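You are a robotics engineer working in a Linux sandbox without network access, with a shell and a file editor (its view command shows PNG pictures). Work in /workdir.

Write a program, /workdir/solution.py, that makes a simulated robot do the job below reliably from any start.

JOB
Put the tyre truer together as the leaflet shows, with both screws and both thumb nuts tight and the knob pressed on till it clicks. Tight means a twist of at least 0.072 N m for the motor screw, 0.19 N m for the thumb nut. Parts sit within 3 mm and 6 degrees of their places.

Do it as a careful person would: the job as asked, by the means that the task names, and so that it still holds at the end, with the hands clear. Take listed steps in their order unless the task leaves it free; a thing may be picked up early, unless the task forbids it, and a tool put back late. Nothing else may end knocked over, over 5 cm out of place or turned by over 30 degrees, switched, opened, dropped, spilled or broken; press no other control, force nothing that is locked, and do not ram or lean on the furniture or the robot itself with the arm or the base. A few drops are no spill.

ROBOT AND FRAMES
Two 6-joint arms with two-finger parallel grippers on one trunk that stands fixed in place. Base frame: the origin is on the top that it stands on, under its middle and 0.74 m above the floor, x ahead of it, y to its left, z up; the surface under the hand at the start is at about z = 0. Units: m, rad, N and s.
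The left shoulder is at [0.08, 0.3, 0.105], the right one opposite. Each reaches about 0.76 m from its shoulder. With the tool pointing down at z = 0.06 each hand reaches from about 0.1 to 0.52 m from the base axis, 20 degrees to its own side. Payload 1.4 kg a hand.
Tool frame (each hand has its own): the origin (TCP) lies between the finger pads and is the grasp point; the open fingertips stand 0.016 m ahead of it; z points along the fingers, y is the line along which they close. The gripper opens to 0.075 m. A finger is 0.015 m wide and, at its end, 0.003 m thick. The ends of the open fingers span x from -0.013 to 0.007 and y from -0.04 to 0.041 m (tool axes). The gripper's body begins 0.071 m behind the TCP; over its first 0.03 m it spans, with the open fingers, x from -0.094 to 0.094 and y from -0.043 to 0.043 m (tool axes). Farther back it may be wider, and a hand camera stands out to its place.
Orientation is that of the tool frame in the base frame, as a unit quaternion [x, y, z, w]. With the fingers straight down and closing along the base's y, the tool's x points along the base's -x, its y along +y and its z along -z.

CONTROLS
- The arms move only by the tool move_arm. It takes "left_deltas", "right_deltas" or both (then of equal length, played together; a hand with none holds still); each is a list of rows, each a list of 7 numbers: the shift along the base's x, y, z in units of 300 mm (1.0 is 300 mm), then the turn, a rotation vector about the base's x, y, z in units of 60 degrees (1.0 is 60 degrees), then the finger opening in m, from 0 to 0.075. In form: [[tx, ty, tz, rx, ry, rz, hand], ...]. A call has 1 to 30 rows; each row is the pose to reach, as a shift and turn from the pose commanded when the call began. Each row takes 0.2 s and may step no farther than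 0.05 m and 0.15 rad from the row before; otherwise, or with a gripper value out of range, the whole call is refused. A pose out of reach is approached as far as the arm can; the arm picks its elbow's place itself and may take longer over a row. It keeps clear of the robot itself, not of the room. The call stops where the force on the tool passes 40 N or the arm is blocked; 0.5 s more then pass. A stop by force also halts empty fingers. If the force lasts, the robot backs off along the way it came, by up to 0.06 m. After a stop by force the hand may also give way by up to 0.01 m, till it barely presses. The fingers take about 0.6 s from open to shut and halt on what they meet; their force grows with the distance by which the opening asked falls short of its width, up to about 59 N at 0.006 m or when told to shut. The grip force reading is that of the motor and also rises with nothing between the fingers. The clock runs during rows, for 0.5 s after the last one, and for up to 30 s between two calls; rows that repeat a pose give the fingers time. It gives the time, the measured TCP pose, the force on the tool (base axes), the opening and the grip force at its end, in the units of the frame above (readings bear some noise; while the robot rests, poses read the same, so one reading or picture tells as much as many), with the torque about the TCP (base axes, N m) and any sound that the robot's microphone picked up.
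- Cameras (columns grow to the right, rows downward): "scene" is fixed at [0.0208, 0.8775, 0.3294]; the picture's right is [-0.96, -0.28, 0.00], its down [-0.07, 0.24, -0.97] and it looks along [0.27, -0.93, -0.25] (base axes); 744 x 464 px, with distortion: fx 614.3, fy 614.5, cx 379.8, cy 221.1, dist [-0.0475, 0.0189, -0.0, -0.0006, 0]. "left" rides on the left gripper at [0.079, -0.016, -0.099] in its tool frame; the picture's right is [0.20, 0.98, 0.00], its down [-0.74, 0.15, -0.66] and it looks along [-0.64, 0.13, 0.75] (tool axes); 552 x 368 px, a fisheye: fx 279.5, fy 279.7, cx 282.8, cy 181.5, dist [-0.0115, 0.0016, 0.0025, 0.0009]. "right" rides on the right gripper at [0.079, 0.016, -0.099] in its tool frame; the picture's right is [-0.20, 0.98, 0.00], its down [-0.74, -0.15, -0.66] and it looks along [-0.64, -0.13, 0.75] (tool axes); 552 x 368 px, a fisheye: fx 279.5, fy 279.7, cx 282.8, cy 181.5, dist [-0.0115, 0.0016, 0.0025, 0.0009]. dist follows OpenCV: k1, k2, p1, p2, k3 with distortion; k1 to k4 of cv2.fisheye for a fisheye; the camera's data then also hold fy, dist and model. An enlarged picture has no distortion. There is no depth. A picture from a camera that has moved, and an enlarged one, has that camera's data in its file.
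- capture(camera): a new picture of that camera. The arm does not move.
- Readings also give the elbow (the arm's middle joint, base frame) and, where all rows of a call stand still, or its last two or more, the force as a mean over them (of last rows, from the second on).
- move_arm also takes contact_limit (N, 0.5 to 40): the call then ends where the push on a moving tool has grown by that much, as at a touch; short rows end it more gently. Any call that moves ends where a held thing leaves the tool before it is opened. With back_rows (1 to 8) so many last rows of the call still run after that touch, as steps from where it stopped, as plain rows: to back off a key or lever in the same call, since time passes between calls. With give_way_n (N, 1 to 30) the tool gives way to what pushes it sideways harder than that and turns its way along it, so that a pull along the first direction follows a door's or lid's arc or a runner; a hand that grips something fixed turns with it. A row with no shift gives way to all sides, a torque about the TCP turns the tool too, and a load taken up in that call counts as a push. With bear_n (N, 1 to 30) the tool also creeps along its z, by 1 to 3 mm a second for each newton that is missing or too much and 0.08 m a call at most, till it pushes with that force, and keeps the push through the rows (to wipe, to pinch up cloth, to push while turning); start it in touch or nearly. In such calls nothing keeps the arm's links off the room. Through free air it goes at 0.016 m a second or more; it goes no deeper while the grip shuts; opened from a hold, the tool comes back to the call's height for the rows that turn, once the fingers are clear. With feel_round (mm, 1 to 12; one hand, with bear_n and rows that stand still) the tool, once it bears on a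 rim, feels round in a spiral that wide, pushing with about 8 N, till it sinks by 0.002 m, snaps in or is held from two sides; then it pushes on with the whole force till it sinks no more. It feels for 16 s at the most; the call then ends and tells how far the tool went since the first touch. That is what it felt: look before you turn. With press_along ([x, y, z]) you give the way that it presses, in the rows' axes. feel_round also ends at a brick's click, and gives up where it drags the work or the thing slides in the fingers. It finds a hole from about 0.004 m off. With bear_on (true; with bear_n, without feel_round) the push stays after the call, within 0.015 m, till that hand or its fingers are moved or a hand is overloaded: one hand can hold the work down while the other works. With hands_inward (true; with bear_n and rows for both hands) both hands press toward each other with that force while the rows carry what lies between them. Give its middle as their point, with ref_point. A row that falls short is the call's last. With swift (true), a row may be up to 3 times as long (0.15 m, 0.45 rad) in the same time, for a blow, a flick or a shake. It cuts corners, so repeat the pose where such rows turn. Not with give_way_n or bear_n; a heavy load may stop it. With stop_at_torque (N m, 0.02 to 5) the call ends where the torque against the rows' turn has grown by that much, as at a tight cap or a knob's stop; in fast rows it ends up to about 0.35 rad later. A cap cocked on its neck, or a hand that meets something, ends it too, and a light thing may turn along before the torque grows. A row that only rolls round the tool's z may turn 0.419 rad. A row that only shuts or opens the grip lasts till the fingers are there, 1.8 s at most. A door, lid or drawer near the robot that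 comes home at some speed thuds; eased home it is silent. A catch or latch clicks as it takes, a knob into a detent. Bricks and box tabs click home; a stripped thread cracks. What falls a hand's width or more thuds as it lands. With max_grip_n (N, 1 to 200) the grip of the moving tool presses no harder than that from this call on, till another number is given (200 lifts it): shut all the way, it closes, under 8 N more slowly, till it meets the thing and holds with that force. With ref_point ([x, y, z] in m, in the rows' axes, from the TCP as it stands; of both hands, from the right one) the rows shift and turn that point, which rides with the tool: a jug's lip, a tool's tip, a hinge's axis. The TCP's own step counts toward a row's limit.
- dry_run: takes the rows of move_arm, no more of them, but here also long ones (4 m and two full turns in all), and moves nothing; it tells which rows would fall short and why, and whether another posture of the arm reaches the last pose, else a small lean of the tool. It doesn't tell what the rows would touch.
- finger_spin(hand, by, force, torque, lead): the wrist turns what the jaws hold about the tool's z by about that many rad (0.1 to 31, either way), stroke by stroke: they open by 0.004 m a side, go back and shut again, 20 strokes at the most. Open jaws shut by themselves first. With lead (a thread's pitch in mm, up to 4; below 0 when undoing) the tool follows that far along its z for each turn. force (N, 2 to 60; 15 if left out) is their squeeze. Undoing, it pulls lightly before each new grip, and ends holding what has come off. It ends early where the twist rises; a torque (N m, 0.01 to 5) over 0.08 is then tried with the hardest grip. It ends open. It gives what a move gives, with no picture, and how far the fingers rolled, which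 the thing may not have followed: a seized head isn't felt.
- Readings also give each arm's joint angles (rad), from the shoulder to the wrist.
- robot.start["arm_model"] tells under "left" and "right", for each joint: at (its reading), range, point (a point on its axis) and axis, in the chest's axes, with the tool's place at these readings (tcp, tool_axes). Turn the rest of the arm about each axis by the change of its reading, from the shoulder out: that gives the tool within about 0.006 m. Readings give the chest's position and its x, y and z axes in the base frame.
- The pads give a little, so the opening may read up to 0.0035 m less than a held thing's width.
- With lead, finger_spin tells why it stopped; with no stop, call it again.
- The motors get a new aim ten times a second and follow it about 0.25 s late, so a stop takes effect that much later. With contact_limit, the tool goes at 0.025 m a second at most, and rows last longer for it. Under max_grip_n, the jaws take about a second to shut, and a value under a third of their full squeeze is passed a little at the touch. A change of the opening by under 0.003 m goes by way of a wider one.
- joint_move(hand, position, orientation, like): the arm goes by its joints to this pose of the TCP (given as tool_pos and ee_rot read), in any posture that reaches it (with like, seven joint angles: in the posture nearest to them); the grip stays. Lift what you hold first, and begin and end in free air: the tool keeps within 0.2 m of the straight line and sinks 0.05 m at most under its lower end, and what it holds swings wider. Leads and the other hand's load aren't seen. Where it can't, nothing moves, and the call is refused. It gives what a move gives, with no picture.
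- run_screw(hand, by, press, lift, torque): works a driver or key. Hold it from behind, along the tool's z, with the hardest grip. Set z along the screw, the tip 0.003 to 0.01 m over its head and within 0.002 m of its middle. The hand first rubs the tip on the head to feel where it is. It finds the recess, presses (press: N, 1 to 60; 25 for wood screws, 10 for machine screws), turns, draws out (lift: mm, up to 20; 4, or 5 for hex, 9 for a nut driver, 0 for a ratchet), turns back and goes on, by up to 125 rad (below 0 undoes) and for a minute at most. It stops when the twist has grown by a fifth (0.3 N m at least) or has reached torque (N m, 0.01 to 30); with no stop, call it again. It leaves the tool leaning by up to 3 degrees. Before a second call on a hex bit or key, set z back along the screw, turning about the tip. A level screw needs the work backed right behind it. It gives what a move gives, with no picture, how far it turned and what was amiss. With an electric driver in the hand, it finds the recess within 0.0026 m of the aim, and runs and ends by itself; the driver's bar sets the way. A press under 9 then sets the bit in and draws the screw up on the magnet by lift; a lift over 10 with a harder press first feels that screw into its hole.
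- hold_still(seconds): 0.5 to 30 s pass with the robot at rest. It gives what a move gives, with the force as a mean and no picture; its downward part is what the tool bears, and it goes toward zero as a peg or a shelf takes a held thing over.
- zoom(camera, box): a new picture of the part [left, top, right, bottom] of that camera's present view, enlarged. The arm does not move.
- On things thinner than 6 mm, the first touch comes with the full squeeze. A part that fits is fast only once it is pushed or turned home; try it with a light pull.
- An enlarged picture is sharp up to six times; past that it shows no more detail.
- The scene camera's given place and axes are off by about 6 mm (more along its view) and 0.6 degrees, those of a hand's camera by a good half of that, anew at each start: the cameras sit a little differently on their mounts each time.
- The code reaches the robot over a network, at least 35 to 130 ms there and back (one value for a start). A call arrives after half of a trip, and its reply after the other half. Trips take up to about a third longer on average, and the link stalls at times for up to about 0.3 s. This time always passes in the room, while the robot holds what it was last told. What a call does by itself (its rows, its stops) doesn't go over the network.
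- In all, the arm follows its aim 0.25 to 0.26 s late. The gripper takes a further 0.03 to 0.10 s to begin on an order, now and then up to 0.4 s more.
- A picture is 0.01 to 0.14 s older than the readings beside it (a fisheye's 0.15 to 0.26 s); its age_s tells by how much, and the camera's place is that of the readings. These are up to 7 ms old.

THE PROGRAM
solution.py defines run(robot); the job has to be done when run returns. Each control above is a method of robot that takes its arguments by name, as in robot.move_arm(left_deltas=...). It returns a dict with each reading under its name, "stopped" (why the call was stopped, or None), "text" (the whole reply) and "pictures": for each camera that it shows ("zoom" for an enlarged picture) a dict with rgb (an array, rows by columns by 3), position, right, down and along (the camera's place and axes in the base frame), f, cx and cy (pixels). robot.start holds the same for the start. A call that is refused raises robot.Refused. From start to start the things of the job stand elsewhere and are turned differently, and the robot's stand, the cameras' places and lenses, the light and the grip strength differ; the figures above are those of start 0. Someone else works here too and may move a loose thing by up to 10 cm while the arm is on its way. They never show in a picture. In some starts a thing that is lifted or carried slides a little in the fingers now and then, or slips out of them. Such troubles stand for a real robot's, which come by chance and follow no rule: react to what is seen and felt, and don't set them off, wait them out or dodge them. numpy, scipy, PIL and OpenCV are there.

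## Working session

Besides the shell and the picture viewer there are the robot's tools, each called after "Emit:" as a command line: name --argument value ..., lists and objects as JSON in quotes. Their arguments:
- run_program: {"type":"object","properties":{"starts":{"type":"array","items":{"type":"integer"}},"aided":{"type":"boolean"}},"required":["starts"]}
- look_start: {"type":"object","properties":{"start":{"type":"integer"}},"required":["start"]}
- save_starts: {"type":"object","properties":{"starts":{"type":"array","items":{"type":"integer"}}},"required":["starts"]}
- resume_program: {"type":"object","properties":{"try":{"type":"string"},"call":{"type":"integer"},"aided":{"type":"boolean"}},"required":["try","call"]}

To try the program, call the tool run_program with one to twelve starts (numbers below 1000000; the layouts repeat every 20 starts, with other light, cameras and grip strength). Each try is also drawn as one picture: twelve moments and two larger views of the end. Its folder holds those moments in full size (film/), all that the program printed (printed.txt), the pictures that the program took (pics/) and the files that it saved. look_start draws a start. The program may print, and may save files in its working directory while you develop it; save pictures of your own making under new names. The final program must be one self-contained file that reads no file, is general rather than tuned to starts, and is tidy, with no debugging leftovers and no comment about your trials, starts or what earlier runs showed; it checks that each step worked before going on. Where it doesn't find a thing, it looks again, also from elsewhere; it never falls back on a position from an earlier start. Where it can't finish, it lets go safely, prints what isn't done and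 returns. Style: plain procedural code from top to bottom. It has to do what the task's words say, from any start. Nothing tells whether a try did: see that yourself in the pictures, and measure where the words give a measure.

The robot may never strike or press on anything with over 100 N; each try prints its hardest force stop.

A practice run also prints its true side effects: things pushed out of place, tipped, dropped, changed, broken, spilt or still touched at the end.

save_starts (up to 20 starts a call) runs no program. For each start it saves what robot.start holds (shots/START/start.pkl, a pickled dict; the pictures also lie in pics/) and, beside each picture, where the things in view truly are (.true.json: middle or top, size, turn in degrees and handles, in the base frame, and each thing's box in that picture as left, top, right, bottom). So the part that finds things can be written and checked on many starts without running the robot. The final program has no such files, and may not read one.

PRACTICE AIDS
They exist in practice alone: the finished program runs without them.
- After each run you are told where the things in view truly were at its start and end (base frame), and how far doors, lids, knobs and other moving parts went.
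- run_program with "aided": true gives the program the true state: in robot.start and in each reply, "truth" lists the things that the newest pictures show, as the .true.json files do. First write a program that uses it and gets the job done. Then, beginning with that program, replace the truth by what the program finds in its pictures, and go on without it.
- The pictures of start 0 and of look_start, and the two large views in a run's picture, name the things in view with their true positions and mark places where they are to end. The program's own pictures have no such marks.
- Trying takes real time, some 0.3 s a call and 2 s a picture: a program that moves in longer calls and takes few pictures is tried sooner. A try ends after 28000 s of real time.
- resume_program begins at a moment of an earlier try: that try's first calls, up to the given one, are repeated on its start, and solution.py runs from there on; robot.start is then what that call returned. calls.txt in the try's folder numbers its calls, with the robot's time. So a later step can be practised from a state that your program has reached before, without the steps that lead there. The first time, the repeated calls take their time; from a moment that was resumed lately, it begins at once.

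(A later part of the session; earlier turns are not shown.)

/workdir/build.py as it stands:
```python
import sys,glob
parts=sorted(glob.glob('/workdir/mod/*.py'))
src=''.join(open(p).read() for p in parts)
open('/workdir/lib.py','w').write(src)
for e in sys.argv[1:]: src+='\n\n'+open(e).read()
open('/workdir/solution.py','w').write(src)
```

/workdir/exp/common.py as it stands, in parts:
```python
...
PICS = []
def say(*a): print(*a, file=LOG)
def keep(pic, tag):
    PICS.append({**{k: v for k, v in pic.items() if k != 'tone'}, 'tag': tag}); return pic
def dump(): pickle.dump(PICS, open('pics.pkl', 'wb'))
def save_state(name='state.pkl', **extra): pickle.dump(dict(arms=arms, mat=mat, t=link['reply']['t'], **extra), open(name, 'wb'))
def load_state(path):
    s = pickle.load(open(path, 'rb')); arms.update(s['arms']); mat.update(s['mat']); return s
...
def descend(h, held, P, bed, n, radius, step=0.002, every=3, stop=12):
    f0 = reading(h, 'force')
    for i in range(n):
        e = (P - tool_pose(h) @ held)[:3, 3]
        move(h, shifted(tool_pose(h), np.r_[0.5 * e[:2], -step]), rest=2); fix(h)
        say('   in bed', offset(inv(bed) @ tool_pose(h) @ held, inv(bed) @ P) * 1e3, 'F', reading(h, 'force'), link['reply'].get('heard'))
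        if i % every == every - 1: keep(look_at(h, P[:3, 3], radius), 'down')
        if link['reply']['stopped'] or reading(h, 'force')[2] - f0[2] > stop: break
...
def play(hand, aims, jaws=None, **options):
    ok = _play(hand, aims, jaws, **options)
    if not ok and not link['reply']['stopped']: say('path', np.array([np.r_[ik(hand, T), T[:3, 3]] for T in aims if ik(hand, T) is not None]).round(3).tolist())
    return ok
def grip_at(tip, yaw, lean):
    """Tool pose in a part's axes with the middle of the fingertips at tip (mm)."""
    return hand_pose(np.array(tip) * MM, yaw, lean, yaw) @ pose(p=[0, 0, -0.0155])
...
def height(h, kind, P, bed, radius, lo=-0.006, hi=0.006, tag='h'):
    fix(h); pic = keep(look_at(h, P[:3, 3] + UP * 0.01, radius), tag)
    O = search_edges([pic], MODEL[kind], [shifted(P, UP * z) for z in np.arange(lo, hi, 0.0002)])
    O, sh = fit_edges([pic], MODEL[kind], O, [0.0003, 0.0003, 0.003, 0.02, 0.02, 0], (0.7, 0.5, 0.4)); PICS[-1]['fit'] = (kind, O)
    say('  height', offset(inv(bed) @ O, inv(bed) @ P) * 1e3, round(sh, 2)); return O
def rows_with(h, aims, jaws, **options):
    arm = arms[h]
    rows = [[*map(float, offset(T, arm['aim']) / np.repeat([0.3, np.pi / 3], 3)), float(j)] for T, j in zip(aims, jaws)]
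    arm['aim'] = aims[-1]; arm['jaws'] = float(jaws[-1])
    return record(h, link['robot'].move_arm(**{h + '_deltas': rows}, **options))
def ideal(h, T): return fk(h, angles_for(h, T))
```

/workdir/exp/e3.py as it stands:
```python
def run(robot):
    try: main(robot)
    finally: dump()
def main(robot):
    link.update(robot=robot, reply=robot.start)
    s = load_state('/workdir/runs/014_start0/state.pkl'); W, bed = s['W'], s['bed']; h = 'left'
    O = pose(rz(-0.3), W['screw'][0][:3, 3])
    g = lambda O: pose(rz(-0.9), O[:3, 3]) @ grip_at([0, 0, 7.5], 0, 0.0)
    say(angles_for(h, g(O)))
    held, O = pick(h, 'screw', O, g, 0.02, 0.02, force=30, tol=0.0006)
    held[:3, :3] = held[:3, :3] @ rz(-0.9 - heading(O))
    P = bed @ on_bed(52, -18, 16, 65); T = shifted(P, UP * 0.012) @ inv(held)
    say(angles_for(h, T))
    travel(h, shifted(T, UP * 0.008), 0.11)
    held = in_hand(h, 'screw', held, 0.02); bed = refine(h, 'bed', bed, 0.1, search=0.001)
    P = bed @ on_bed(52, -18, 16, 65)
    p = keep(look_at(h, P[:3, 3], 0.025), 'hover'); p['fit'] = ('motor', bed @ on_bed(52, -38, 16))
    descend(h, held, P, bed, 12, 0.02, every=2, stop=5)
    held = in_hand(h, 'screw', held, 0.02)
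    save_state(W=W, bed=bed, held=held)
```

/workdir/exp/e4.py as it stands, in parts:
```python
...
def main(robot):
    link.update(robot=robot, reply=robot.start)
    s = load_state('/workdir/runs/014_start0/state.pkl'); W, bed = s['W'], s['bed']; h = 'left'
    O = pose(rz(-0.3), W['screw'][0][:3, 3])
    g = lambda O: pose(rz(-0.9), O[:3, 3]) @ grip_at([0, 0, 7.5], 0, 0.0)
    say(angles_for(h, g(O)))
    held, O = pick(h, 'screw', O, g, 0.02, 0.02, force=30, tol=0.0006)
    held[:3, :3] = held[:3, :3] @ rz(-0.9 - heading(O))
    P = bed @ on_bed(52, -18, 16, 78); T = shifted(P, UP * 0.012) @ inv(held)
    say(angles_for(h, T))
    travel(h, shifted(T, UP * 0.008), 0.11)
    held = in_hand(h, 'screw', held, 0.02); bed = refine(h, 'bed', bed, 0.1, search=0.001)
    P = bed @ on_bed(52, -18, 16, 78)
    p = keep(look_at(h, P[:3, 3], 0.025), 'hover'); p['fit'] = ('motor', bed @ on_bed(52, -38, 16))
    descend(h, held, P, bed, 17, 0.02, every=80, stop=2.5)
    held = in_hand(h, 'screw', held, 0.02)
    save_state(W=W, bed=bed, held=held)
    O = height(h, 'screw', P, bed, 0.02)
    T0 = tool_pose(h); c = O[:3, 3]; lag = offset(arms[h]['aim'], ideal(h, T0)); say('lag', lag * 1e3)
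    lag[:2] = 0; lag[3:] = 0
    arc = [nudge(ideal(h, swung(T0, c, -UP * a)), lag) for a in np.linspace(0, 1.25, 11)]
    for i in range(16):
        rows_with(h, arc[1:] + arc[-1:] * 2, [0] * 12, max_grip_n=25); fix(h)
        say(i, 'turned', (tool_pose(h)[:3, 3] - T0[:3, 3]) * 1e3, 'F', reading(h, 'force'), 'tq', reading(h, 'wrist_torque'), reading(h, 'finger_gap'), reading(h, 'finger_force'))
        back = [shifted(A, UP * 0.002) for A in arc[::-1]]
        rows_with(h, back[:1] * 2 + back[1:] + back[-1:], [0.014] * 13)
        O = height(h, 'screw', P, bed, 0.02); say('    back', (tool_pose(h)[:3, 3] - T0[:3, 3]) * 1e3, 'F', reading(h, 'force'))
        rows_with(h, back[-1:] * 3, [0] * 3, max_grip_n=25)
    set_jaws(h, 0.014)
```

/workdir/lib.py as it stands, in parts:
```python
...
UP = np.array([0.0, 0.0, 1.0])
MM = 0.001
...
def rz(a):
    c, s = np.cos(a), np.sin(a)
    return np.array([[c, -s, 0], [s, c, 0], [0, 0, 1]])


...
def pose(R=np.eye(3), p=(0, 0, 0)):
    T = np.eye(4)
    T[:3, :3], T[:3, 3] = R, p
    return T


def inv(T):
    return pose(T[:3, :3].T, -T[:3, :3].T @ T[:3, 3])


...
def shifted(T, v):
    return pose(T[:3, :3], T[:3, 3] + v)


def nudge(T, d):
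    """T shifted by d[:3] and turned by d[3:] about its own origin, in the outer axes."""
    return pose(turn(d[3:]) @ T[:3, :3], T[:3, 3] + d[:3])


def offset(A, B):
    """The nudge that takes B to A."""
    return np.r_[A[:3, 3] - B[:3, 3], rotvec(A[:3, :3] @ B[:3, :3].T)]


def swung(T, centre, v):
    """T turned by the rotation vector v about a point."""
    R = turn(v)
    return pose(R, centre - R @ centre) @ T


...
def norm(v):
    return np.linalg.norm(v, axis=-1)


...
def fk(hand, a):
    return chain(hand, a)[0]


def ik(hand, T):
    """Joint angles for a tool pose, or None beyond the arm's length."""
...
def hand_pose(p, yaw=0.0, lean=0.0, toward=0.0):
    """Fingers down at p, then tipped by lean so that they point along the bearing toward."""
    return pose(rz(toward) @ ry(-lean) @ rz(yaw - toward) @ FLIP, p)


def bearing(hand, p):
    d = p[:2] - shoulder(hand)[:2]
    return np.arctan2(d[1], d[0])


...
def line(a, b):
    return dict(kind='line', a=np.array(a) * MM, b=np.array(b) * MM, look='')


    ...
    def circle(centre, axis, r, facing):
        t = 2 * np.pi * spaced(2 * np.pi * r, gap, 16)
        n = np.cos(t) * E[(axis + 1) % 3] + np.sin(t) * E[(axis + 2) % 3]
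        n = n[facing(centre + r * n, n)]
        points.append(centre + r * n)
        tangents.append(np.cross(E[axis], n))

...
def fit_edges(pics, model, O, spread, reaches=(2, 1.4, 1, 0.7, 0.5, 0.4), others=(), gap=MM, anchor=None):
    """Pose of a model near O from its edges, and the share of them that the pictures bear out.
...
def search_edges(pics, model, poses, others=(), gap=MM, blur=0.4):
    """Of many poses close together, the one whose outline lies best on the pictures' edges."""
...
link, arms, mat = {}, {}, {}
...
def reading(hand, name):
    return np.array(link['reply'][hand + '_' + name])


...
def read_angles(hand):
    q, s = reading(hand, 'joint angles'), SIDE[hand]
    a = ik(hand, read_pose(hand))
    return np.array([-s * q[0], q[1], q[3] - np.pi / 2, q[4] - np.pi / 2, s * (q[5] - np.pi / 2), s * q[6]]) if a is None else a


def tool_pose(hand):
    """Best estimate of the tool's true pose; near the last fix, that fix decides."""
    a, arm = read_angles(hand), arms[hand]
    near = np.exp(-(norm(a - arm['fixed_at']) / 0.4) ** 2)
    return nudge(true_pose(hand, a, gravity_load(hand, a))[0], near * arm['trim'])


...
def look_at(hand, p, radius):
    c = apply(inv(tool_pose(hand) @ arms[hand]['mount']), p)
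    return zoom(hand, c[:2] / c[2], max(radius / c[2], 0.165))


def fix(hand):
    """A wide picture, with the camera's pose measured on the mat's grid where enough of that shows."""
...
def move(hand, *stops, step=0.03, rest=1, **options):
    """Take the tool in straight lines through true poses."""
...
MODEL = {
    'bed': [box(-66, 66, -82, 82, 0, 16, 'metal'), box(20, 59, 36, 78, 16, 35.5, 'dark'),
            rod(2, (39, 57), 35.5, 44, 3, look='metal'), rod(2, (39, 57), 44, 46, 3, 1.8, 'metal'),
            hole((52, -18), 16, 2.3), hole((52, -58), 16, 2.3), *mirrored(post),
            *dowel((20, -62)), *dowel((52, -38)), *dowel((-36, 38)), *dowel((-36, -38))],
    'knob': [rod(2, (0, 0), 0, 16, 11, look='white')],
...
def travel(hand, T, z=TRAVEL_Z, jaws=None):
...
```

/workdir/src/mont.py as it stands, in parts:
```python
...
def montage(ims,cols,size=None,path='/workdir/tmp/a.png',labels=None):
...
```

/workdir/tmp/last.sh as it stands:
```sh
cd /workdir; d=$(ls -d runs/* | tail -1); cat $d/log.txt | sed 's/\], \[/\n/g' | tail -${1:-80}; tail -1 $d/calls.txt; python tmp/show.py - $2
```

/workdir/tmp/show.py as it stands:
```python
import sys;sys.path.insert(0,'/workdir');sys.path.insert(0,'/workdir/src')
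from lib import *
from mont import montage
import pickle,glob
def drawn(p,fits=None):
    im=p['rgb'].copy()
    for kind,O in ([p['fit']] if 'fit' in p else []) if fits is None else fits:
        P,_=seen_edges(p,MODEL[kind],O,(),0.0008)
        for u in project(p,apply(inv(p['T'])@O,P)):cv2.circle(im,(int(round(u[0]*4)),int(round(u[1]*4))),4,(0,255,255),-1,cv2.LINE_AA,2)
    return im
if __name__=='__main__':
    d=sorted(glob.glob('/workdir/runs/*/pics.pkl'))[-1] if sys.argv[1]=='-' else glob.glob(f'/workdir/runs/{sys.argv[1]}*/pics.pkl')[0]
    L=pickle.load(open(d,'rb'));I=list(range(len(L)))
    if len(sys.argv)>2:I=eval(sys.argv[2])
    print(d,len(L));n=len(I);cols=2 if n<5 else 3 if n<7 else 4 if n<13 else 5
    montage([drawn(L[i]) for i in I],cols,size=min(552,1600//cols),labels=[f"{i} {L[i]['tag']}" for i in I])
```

View /workdir/tmp/a.png

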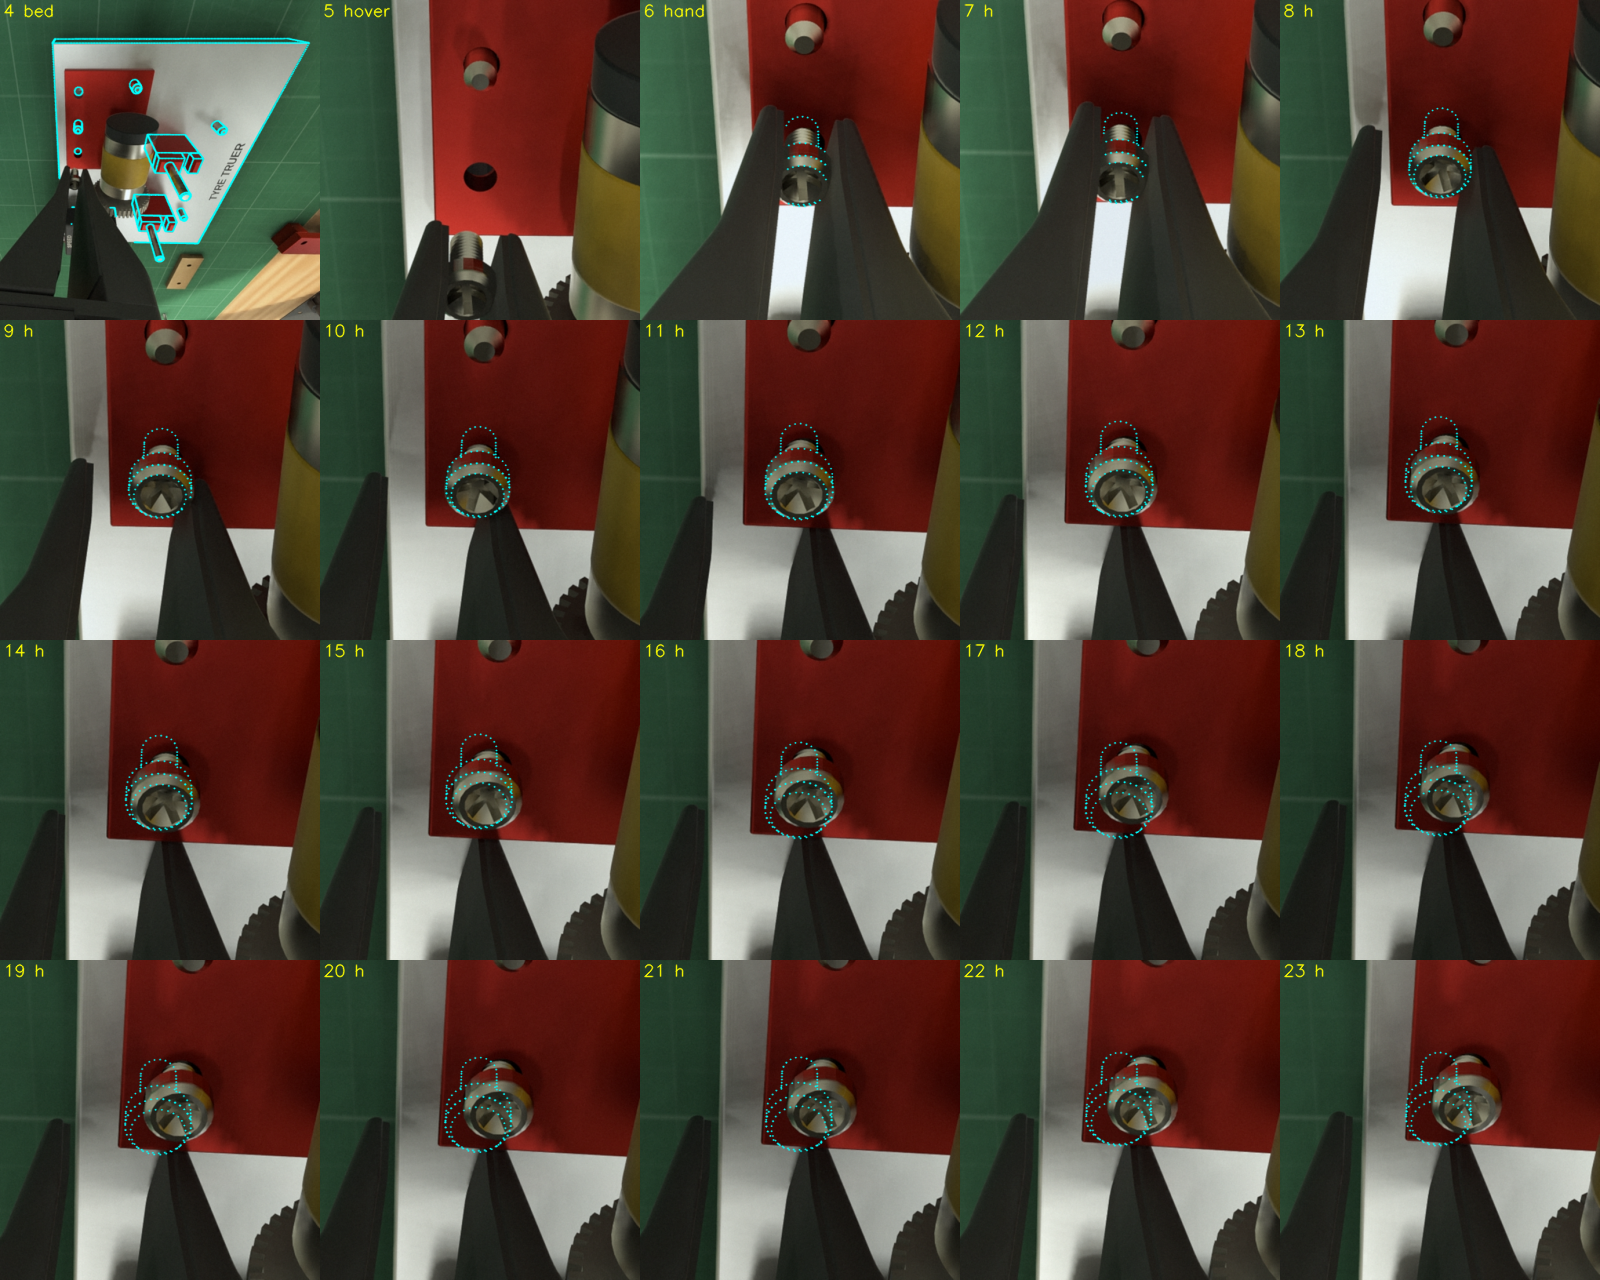

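```bash
cd /workdir; cat >> exp/common.py <<'E'
def strokes(h, kind, P, bed, O, G, sweep, n, jaws, force, floor, radius, lift=0.008, every=1):
    """G: tool pose in the part's frame at the start of a stroke. floor: lowest tool z."""
    c = O[:3, 3].copy(); trim = np.zeros(6); m = int(sweep / 0.14) + 1
    def start():
        T = pose(P[:3, :3], c) @ G; T[2, 3] = max(T[2, 3], floor); return T
    def arc(T, trim): return [nudge(ideal(h, swung(T, c, -UP * a)), trim) for a in np.linspace(0, sweep, m + 1)]
    lag = offset(arms[h]['aim'], ideal(h, tool_pose(h))); say('lag', lag * 1e3); lag[2] = max(lag[2], -0.005)
    A = arc(tool_pose(h), lag); trim = np.r_[0, 0, -0.002, 0, 0, 0]
    for i in range(n):
        T0 = tool_pose(h)
        rows_with(h, A[:1] * 2 + A[1:] + A[-1:] * 2, [0] * (m + 4), max_grip_n=force(i) if callable(force) else force)
        say(i, 'turned', offset(tool_pose(h), swung(T0, c, -UP * sweep)) * 1e3, 'F', reading(h, 'force'), 'tq', reading(h, 'wrist_torque'), reading(h, 'finger_gap'), reading(h, 'finger_force'))
        T = start(); A = arc(T, trim); up = [shifted(a, UP * lift) for a in A[::-1]]
        seq = [arms[h]['aim']] * 2 + up[:1] * 2 + up[1:] + [shifted(A[0], UP * lift * u) for u in (1, 0.7, 0.4, 0.2, 0, 0)]
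        rows_with(h, seq, [jaws] * len(seq))
        for k in range(3):
            fix(h); e = offset(T, tool_pose(h)); trim += 0.7 * e; say('    err', e * 1e3, 'trim', trim[:3] * 1e3)
            if norm(e[:2]) < 0.002 and abs(e[2]) < 0.0012: break
            A = arc(T, trim); seq = [shifted(A[0], UP * lift * u) for u in (1, 1, 1, 0.7, 0.4, 0.2, 0, 0)]; rows_with(h, seq, [jaws] * len(seq))
        if i % every == 0:
            pic = keep(look_at(h, c + UP * 0.01, radius), f's{i}')
            O, sh = fit_edges([pic], MODEL[kind], search_edges([pic], MODEL[kind], [shifted(O, UP * z) for z in np.arange(-0.002, 0.001, 0.0002)]), [0.0002, 0.0002, 0.003, 0, 0, 0], (0.7, 0.5, 0.4)); PICS[-1]['fit'] = (kind, O)
            c = O[:3, 3].copy(); say('    part', offset(inv(bed) @ O, inv(bed) @ P)[:3] * 1e3, round(sh, 2))
    return O
E
python - <<'E'
s=open('exp/e3.py').read()
s=s.replace("descend(h, held, P, bed, 12, 0.02, every=2, stop=5)","descend(h, held, P, bed, 17, 0.02, every=80, stop=1.5)").replace("-18, 16, 65","-18, 16, 78")
s+="""    O = height(h, 'screw', P, bed, 0.02); O[:3, :3] = P[:3, :3]
    strokes(h, 'screw', P, bed, O, grip_at([0, 0, 8], 0, 0), 1.25, 24, 0.016, 25, 0.006 + 0.0206 + 0.0155 + 0.001, 0.02)
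    move(h, shifted(tool_pose(h), UP * 0.02)); save_state(W=W, bed=bed)
"""
open('exp/e4.py','w').write(s)
E
python build.py exp/common.py exp/e4.py
```

```text
(no output)
```

Emit:
resume_program --try "014_start0" --call 120 --aided true

```text
start 0: the program ran to its end; ended at 391 s after 165 calls; force stops 0; side effects: none; picture: runs/020_start0/film.png
truly, at the start (base frame, m): truer motor middle [0.389, 0.254, 0.027], turned 161.0 degrees; wheel spindle middle [0.475, -0.292, 0.021], turned -177.0 degrees; spindle clamp middle [0.195, 0.158, 0.013], turned 172.0 degrees; abrasive block middle [0.274, -0.212, 0.025], turned -9.0 degrees; motor screw middle [0.464, 0.151, 0.014], turned 57.0 degrees; motor screw middle [0.291, 0.353, 0.014], turned 135.0 degrees; thumb nut middle [0.357, -0.308, 0.013], turned -19.0 degrees; thumb nut middle [0.458, -0.184, 0.013], turned -9.0 degrees; speed knob middle [0.255, 0.203, 0.014], turned -146.0 degrees; stubby screwdriver middle [0.389, 0.371, 0.054], turned 76.0 degrees; truer bed middle [0.378, 0.075, 0.043], turned -90.0 degrees; truer work board middle [0.37, 0.075, 0.02], turned -90.0 degrees; truer leaflet middle [0.645, 0.058, 0.133], turned -91.0 degrees
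truly, at the end (base frame, m): truer motor middle [0.411, 0.041, 0.043], turned -89.0 degrees; wheel spindle middle [0.475, -0.296, 0.021], turned -177.0 degrees; spindle clamp middle [0.195, 0.158, 0.013], turned 172.0 degrees; abrasive block middle [0.274, -0.212, 0.025], turned -9.0 degrees; motor screw middle [0.492, 0.045, 0.01], turned -170.0 degrees; motor screw middle [0.291, 0.353, 0.014], turned 135.0 degrees; thumb nut middle [0.357, -0.308, 0.013], turned -19.0 degrees; thumb nut middle [0.458, -0.184, 0.013], turned -9.0 degrees; speed knob middle [0.417, 0.132, 0.05], turned -146.0 degrees; truer bed middle [0.378, 0.075, 0.043], turned -90.0 degrees; truer work board middle [0.37, 0.075, 0.02], turned -90.0 degrees; truer leaflet middle [0.645, 0.058, 0.133], turned -91.0 degrees; stubby screwdriver middle [0.388, 0.371, 0.054], turned 58.0 degrees
```

```bash
sh /workdir/tmp/last.sh 100 "I[-20:]"
```

```text
[-0.46  0.7  -0.43 -0.21 -0.03  1.86]
in hand [ 0.06 -0.13  0.23  4.38 -2.46  0.03] 0.94
refine bed [-0.32  0.04 -0.   -0.   -0.    0.89] 0.7
   in bed [  0.94   0.09  21.7    3.38 -12.82  -4.15] F [0.1 0.  1.1] None
   in bed [  0.74   0.16  19.65   3.58 -12.16  -4.01] F [0.8 0.4 0.4] None
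   in bed [  0.16   0.39  17.8    3.92 -10.43  -3.88] F [ 0.7 -0.5  0.2] None
   in bed [ 0.46  0.24 15.86  5.52 -9.12 -4.26] F [-0.3  0.2 -0.1] None
   in bed [ 0.61 -0.11 12.94  5.49 -9.64 -4.3 ] F [ 1.2 -0.4  0.5] None
   in bed [  0.53  -0.45  11.56   4.02 -10.36  -4.09] F [-0.4  0.5  1.4] None
   in bed [-0.14  0.01  8.84  5.43 -7.89 -4.19] F [ 1.4 -0.1  1. ] None
   in bed [-1.06  0.57  5.76  6.37 -5.11 -4.25] F [ 1.3 -0.3  0.6] None
   in bed [-0.1  -0.13  5.3   5.79 -8.43 -3.85] F [-1.6  0.8 -0.2] None
   in bed [  1.16  -0.78   4.65   3.42 -14.09  -4.23] F [-0.4  1.1  1. ] None
   in bed [  1.18  -0.81   4.47   3.25 -14.36  -4.26] F [ 3.4 -1.1  3.3] None
in hand [-0.12 -0.2   0.29 -0.77  2.41 -0.01] 0.94
  height [ 0.09  0.    3.67  0.09  4.32 -0.  ] 0.62
lag [-2.56  0.26 -5.75  2.15  7.8   3.33]
0 turned [-0.84  0.01  0.16 -4.7  -2.59 11.24] F [-3.8  2.1 -0.5] tq [-0.05 -0.08  0.02] 0.0077 46.0
    err [-0.47  0.26  1.15 -1.15  0.41  1.87] trim [-0.33  0.18 -1.19]
    part [0. 0. 2.] 0.17
1 turned [ 1.34  0.94  1.33 -1.53 -5.42  8.42] F [-3.7  2.4 -0.9] tq [-0.03  0.01  0.03] 0.0 45.2
    err [-0.2  -0.04  1.49  0.57 -0.84 -0.46] trim [-0.47  0.15 -0.15]
    err [-0.17 -0.11  0.7  -0.06  0.25 -1.2 ] trim [-0.58  0.07  0.34]
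    part [-0.04  0.    2.62] 0.1
2 turned [ 0.35  0.6   2.66 -3.41 -6.67  7.3 ] F [-2.4  2.  -0.4] tq [-0.07  0.    0.  ] 0.0 0.1
    err [ 0.14  0.72  0.73 -2.2  -1.12  7.62] trim [-0.49  0.58  0.85]
    part [-0.06  0.    2.78] 0.14
3 turned [ 1.17  2.    2.9  -3.32 -0.93 12.01] F [ 0.9 -1.1  0.3] tq [0.01 0.02 0.02] 0.0 0.1
    err [0.12 0.52 0.56 3.45 4.19 0.89] trim [-0.4   0.94  1.24]
    part [-0.09 -0.    2.71] 0.19
4 turned [ 0.2   1.45  3.31  1.24 -6.78 13.31] F [-2.5  1.3 -0.4] tq [0.   0.01 0.02] 0.0 0.0
    err [ 0.2  -0.73 -1.63 -1.75 -2.33 -3.55] trim [-0.26  0.43  0.1 ]
    err [-0.11 -0.59 -0.25  0.16  1.36 -4.39] trim [-0.34  0.02 -0.07]
    part [-0.11 -0.01  3.25] 0.14
5 turned [ 0.18  0.8   1.45  1.43 -4.31  8.1 ] F [-3.1  2.9 -1.2] tq [-0.01 -0.04  0.05] 0.0002 0.0
    err [ 0.19  0.08 -1.16 -0.54 -0.9   5.49] trim [-0.21  0.08 -0.89]
    part [-0.1  -0.01  2.96] 0.12
6 turned [ 1.4   0.4   0.39 -2.74 -4.44 13.95] F [-3.7  1.6 -1.2] tq [-0.02 -0.02  0.01] 0.0 45.4
    err [-0.05 -0.2   1.36 -2.09  0.39  4.26] trim [-0.24 -0.06  0.06]
    err [-0.53 -0.02 -0.78 -1.67 -0.22 -2.72] trim [-0.61 -0.08 -0.49]
    part [-0.12 -0.02  3.14] 0.16
7 turned [ 1.18  1.71  0.18 -2.64  0.82  7.58] F [-1.7 -0.3 -1.3] tq [0.02 0.   0.03] 0.0 0.1
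    err [ 0.4  -0.3  -0.11  1.03 -0.81  2.52] trim [-0.33 -0.29 -0.56]
    part [-0.15 -0.02  2.86] 0.13
8 turned [-0.4   1.34  0.74 -4.13 -8.09 15.01] F [-4.7  3.8 -1.2] tq [ 0.01 -0.02  0.  ] 0.0 44.5
    err [-0.26  0.88 -1.83  0.88  3.3   0.63] trim [-0.51  0.33 -1.84]
    err [0.15 0.8  0.7  1.22 2.52 0.36] trim [-0.41  0.89 -1.35]
    part [-0.19 -0.02  2.71] 0.12
9 turned [ 1.08  2.28  0.2  -1.05 -1.21 10.62] F [-3.8  2.1  0. ] tq [ 0.01 -0.03 -0.01] 0.0 0.1
    err [-0.57 -1.24 -0.77  0.5  -3.3  -6.63] trim [-0.81  0.02 -1.89]
    part [-0.31 -0.03  3.23] 0.19
10 turned [-0.53  1.18 -1.03 -5.29 -2.27 11.81] F [-4.4  3.  -1.1] tq [-0.02  0.    0.02] 0.0 45.5
    err [ 0.02 -0.12  1.74 -4.06 -1.75  5.71] trim [-0.79 -0.06 -0.67]
    err [ 0.12 -0.3   0.43 -0.46  1.26  0.14] trim [-0.7  -0.27 -0.37]
    part [-0.4  -0.03  2.96] 0.17
11 turned [ 0.32  1.08  1.04 -2.77 -4.01 12.55] F [-4.4  2.6 -1.3] tq [ 0.   -0.01  0.04] 0.0005 0.0
    err [-0.04 -0.26  0.64  1.15 -2.   -2.75] trim [-0.73 -0.45  0.08]
    part [-0.49 -0.04  3.01] 0.19
12 turned [ 0.48  1.77  1.83 -5.45 -2.59  9.5 ] F [-5.6  2.4 -1.3] tq [ 0.02 -0.03  0.  ] 0.0 0.0
    err [-0.06 -0.25  0.48 -0.6   0.56  2.45] trim [-0.77 -0.63  0.41]
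    part [-0.61 -0.03  3.21] 0.21
13 turned [ 0.01  1.61  2.02 -5.43 -4.23 14.82] F [-4.6  2.6 -1.7] tq [0.02 0.01 0.01] 0.0 45.8
    err [-0.01  0.   -0.92  2.1   0.77  0.17] trim [-0.77 -0.63 -0.23]
    part [-0.65 -0.04  3.35] 0.16
14 turned [ 0.27  0.45  1.42 -2.75 -2.62 12.43] F [-3.6  2.6 -0.9] tq [-0.02 -0.02  0.02] 0.0 0.1
    err [ 0.11  0.39 -0.83  1.02 -0.21 -0.93] trim [-0.7  -0.36 -0.81]
    part [-0.71 -0.05  2.92] 0.19
15 turned [ 1.34  0.69  0.06 -1.94 -1.76  9.37] F [-3.4  2.6 -1. ] tq [ 0.   -0.03  0.03] 0.0 35.2
    err [-0.43 -0.51  1.47 -3.74 -3.86 -3.59] trim [-1.   -0.72  0.22]
    err [-0.28 -0.39  0.64  0.9   4.86 -4.89] trim [-1.19 -0.99  0.66]
    part [-0.76 -0.05  2.93] 0.19
16 turned [-0.7   1.39  3.05 -0.67 -8.28  5.66] F [-5.   2.6 -1.4] tq [ 0.04 -0.01  0.03] 0.0 0.1
    err [-0.36  0.04  0.12 -1.54 -0.91  6.33] trim [-1.44 -0.96  0.74]
    part [-0.8  -0.06  3.06] 0.18
17 turned [-0.05 -0.25  2.56 -3.42 -1.55 12.71] F [ 1.7 -0.3  0.7] tq [0.01 0.03 0.03] 0.0 45.1
    err [-0.2   0.59 -1.23  3.64  2.59 -1.31] trim [-1.58 -0.55 -0.12]
    err [-0.09  0.53 -2.32  3.21  1.82 -1.07] trim [-1.65 -0.17 -1.74]
    err [-0.31  0.7  -0.28  3.63  3.92 -1.84] trim [-1.86  0.31 -1.94]
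    part [-0.82 -0.06  2.86] 0.17
18 turned [ 0.68  2.48 -0.83  4.81 -0.84  6.42] F [-4.9  1.6 -0.2] tq [ 0.04 -0.01  0.03] 0.0 34.5
    err [-0.7  -1.86  1.76 -6.17 -1.49 -2.15] trim [-2.35 -0.99 -0.71]
    err [-0.27 -0.77 -0.2  -1.84  3.81 -3.95] trim [-2.54 -1.53 -0.85]
    part [-0.87 -0.06  3.23] 0.15
19 turned [-1.2   0.79  0.94  0.89  4.18  2.27] F [-2.5  2.3  0.3] tq [ 0.    0.03 -0.01] 0.0 0.0
    err [-0.51 -0.3   1.15 -0.82  0.72  2.94] trim [-2.9  -1.73 -0.05]
    part [-0.88 -0.07  3.08] 0.19
20 turned [-0.9   1.04  1.69 -3.62  4.14  5.06] F [-4.1  2.8 -0.5] tq [ 0.03 -0.01  0.05] 0.0 34.4
    err [-0.24 -0.23 -0.66 -2.2  -0.55  3.14] trim [-3.06 -1.89 -0.51]
    part [-0.9  -0.07  3.09] 0.19
21 turned [-1.55  0.41  0.1  -5.73  6.96 11.16] F [-4.6  2.4 -1.4] tq [-0.05  0.    0.04] 0.0 0.0
    err [-0.28 -0.   -1.42  2.98 -0.3   0.12] trim [-3.26 -1.9  -1.5 ]
    err [-0.32  0.25 -0.04  2.64  0.75 -0.95] trim [-3.48 -1.72 -1.53]
    part [-0.94 -0.08  3.25] 0.15
22 turned [-1.48  0.97 -0.23 -2.98  4.76  5.01] F [-4.2  2.1  0.2] tq [-0.01 -0.04  0.02] 0.0 0.1
    err [-0.56 -1.    1.31 -3.78  0.55 -0.23] trim [-3.87 -2.42 -0.62]
    err [-0.44 -0.79  0.37 -3.86  1.21 -2.32] trim [-4.18 -2.97 -0.36]
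    part [-0.96 -0.08  3.08] 0.18
23 turned [-3.36  0.63  1.33 -6.53  6.93  5.74] F [-4.3  2.4 -1.8] tq [ 0.03 -0.01  0.02] 0.0 31.1
    err [-0.36  0.58  0.45  2.87 -2.59  1.82] trim [-4.43 -2.56 -0.05]
    part [-0.98 -0.09  2.85] 0.15
285 390.5 s move_arm
/workdir/runs/020_start0/pics.pkl 32
```

View /workdir/tmp/a.png

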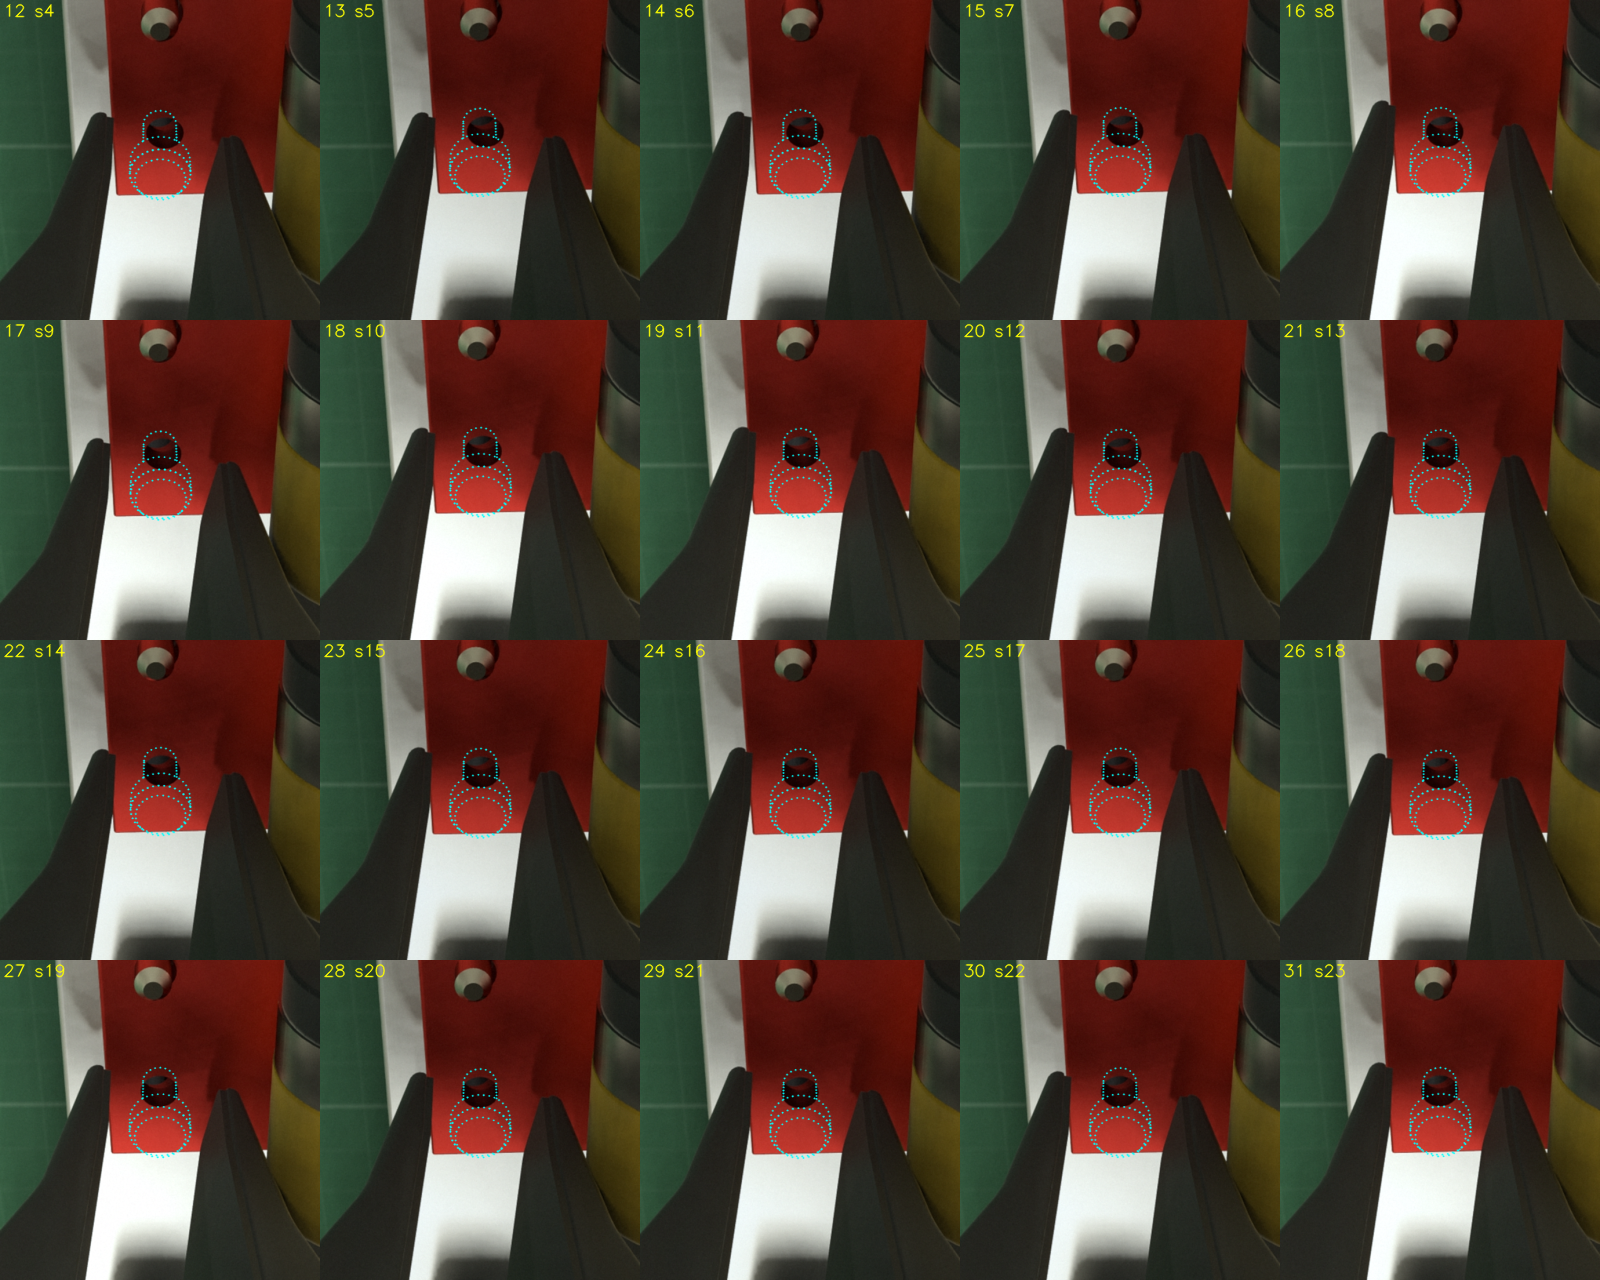

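```bash
cd /workdir; cat > exp/e5.py <<'E'
def run(robot):
    try: main(robot)
    finally: dump()
def main(robot):
    link.update(robot=robot, reply=robot.start)
    s = load_state('/workdir/runs/011_start0/state2.pkl'); h = 'left'
    travel(h, hand_pose([0.40, 0.16, 0.085], 0.3, 0.15, 0.3)); fix(h)
    out = []
    for j, lever in [(0, 0.37), (4, 0.167), (3, 0.24), (2, 0.36), (1, 0.35)]:
        for step in [0.4] * 16 + [-0.4] * 20 + [0.4] * 4:
            a = ik(h, arms[h]['aim']); a[j] += step * MM / lever
            play(h, [fk(h, a)] * 2); fix(h)
            out.append((j, lever, a, read_angles(h), ik(h, tool_pose(h)), tool_pose(h)))
    pickle.dump(out, open('steps.pkl', 'wb'))
E
python build.py exp/common.py exp/e5.py
```

```text
(no output)
```

Emit:
resume_program --try "011_start0" --call 73

```text
start 0: the program ran to its end; ended at 308 s after 402 calls; force stops 0; side effects: none; picture: runs/021_start0/film.png
truly, at the start (base frame, m): truer motor middle [0.389, 0.254, 0.027], turned 161.0 degrees; wheel spindle middle [0.475, -0.292, 0.021], turned -177.0 degrees; spindle clamp middle [0.195, 0.158, 0.013], turned 172.0 degrees; abrasive block middle [0.274, -0.212, 0.025], turned -9.0 degrees; motor screw middle [0.464, 0.151, 0.014], turned 57.0 degrees; motor screw middle [0.291, 0.353, 0.014], turned 135.0 degrees; thumb nut middle [0.357, -0.308, 0.013], turned -19.0 degrees; thumb nut middle [0.458, -0.184, 0.013], turned -9.0 degrees; speed knob middle [0.255, 0.203, 0.014], turned -146.0 degrees; stubby screwdriver middle [0.389, 0.371, 0.054], turned 76.0 degrees; truer bed middle [0.378, 0.075, 0.043], turned -90.0 degrees; truer work board middle [0.37, 0.075, 0.02], turned -90.0 degrees; truer leaflet middle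 [0.645, 0.058, 0.133], turned -91.0 degrees
truly, at the end (base frame, m): truer motor middle [0.389, 0.254, 0.027], turned 161.0 degrees; wheel spindle middle [0.475, -0.296, 0.021], turned -177.0 degrees; spindle clamp middle [0.195, 0.158, 0.013], turned 172.0 degrees; abrasive block middle [0.274, -0.212, 0.025], turned -9.0 degrees; motor screw middle [0.464, 0.151, 0.014], turned 57.0 degrees; motor screw middle [0.291, 0.353, 0.014], turned 135.0 degrees; thumb nut middle [0.357, -0.308, 0.013], turned -18.0 degrees; thumb nut middle [0.458, -0.184, 0.013], turned -9.0 degrees; speed knob middle [0.417, 0.132, 0.05], turned -146.0 degrees; truer bed middle [0.378, 0.075, 0.043], turned -90.0 degrees; truer work board middle [0.37, 0.075, 0.02], turned -90.0 degrees; stubby screwdriver middle [0.389, 0.371, 0.054], turned 75.0 degrees; truer leaflet middle [0.645, 0.058, 0.133], turned -91.0 degrees
```

```bash
cd /workdir; python -c "import matplotlib; print(matplotlib.__version__)"; cat > tmp/plot.py <<'E'
import cv2,numpy as np
def plot(series,w=520,h=330,title='',ylim=None):
    im=np.full((h,w,3),255,np.uint8);al=np.concatenate([s for s in series]);lo,hi=ylim or (al.min()-.2,al.max()+.2)
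    for y in np.arange(np.ceil(lo),hi,1 if hi-lo<25 else 10):
        v=int(h-(y-lo)/(hi-lo)*h);cv2.line(im,(0,v),(w,v),(225,225,225));cv2.putText(im,f'{y:.0f}',(0,v),0,.35,(0,0,0))
    for s,c in zip(series,[(0,0,0),(255,0,0),(0,160,0),(0,0,255),(200,0,200),(0,200,200),(128,128,128)]):
        p=np.c_[np.linspace(20,w-5,len(s)),h-(np.array(s)-lo)/(hi-lo)*h].astype(np.int32);cv2.polylines(im,[p],False,c,1,cv2.LINE_AA)
        for q in p:cv2.circle(im,tuple(int(x) for x in q),2,c,-1)
    cv2.putText(im,title,(40,15),0,.5,(0,0,0));return im
E
cat > tmp/t.py <<'E'
import sys;sys.path[:0]=['/workdir','/workdir/src','/workdir/tmp']
from lib import *;from plot import plot;from mont import montage
import pickle,glob
S=pickle.load(open(sorted(glob.glob('runs/*/steps.pkl'))[-1],'rb'));ims=[]
for j in (0,4,3,2,1):
    s=[x for x in S if x[0]==j];L=s[0][1]*1e3
    c,r,t=[np.array([x[k][j] for x in s])*L for k in(2,3,4)]
    R=rz(bearing('left',s[0][5][:3,3]));p=np.array([(x[5][:3,3]-s[0][5][:3,3])@R*1e3 for x in s])
    ims.append(plot([c-c[0],r-c[0],t-t[0]+r[0]-c[0]],title=f'joint {j} cmd black read red true green'));ims.append(plot(list(p.T),title='radial black, tang red, z green'))
montage(ims,4,size=(400,300))
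E
python tmp/t.py
```

```text
Traceback (most recent call last):
  File "<string>", line 1, in <module>
    import matplotlib; print(matplotlib.__version__)
    ^^^^^^^^^^^^^^^^^
ModuleNotFoundError: No module named 'matplotlib'
```

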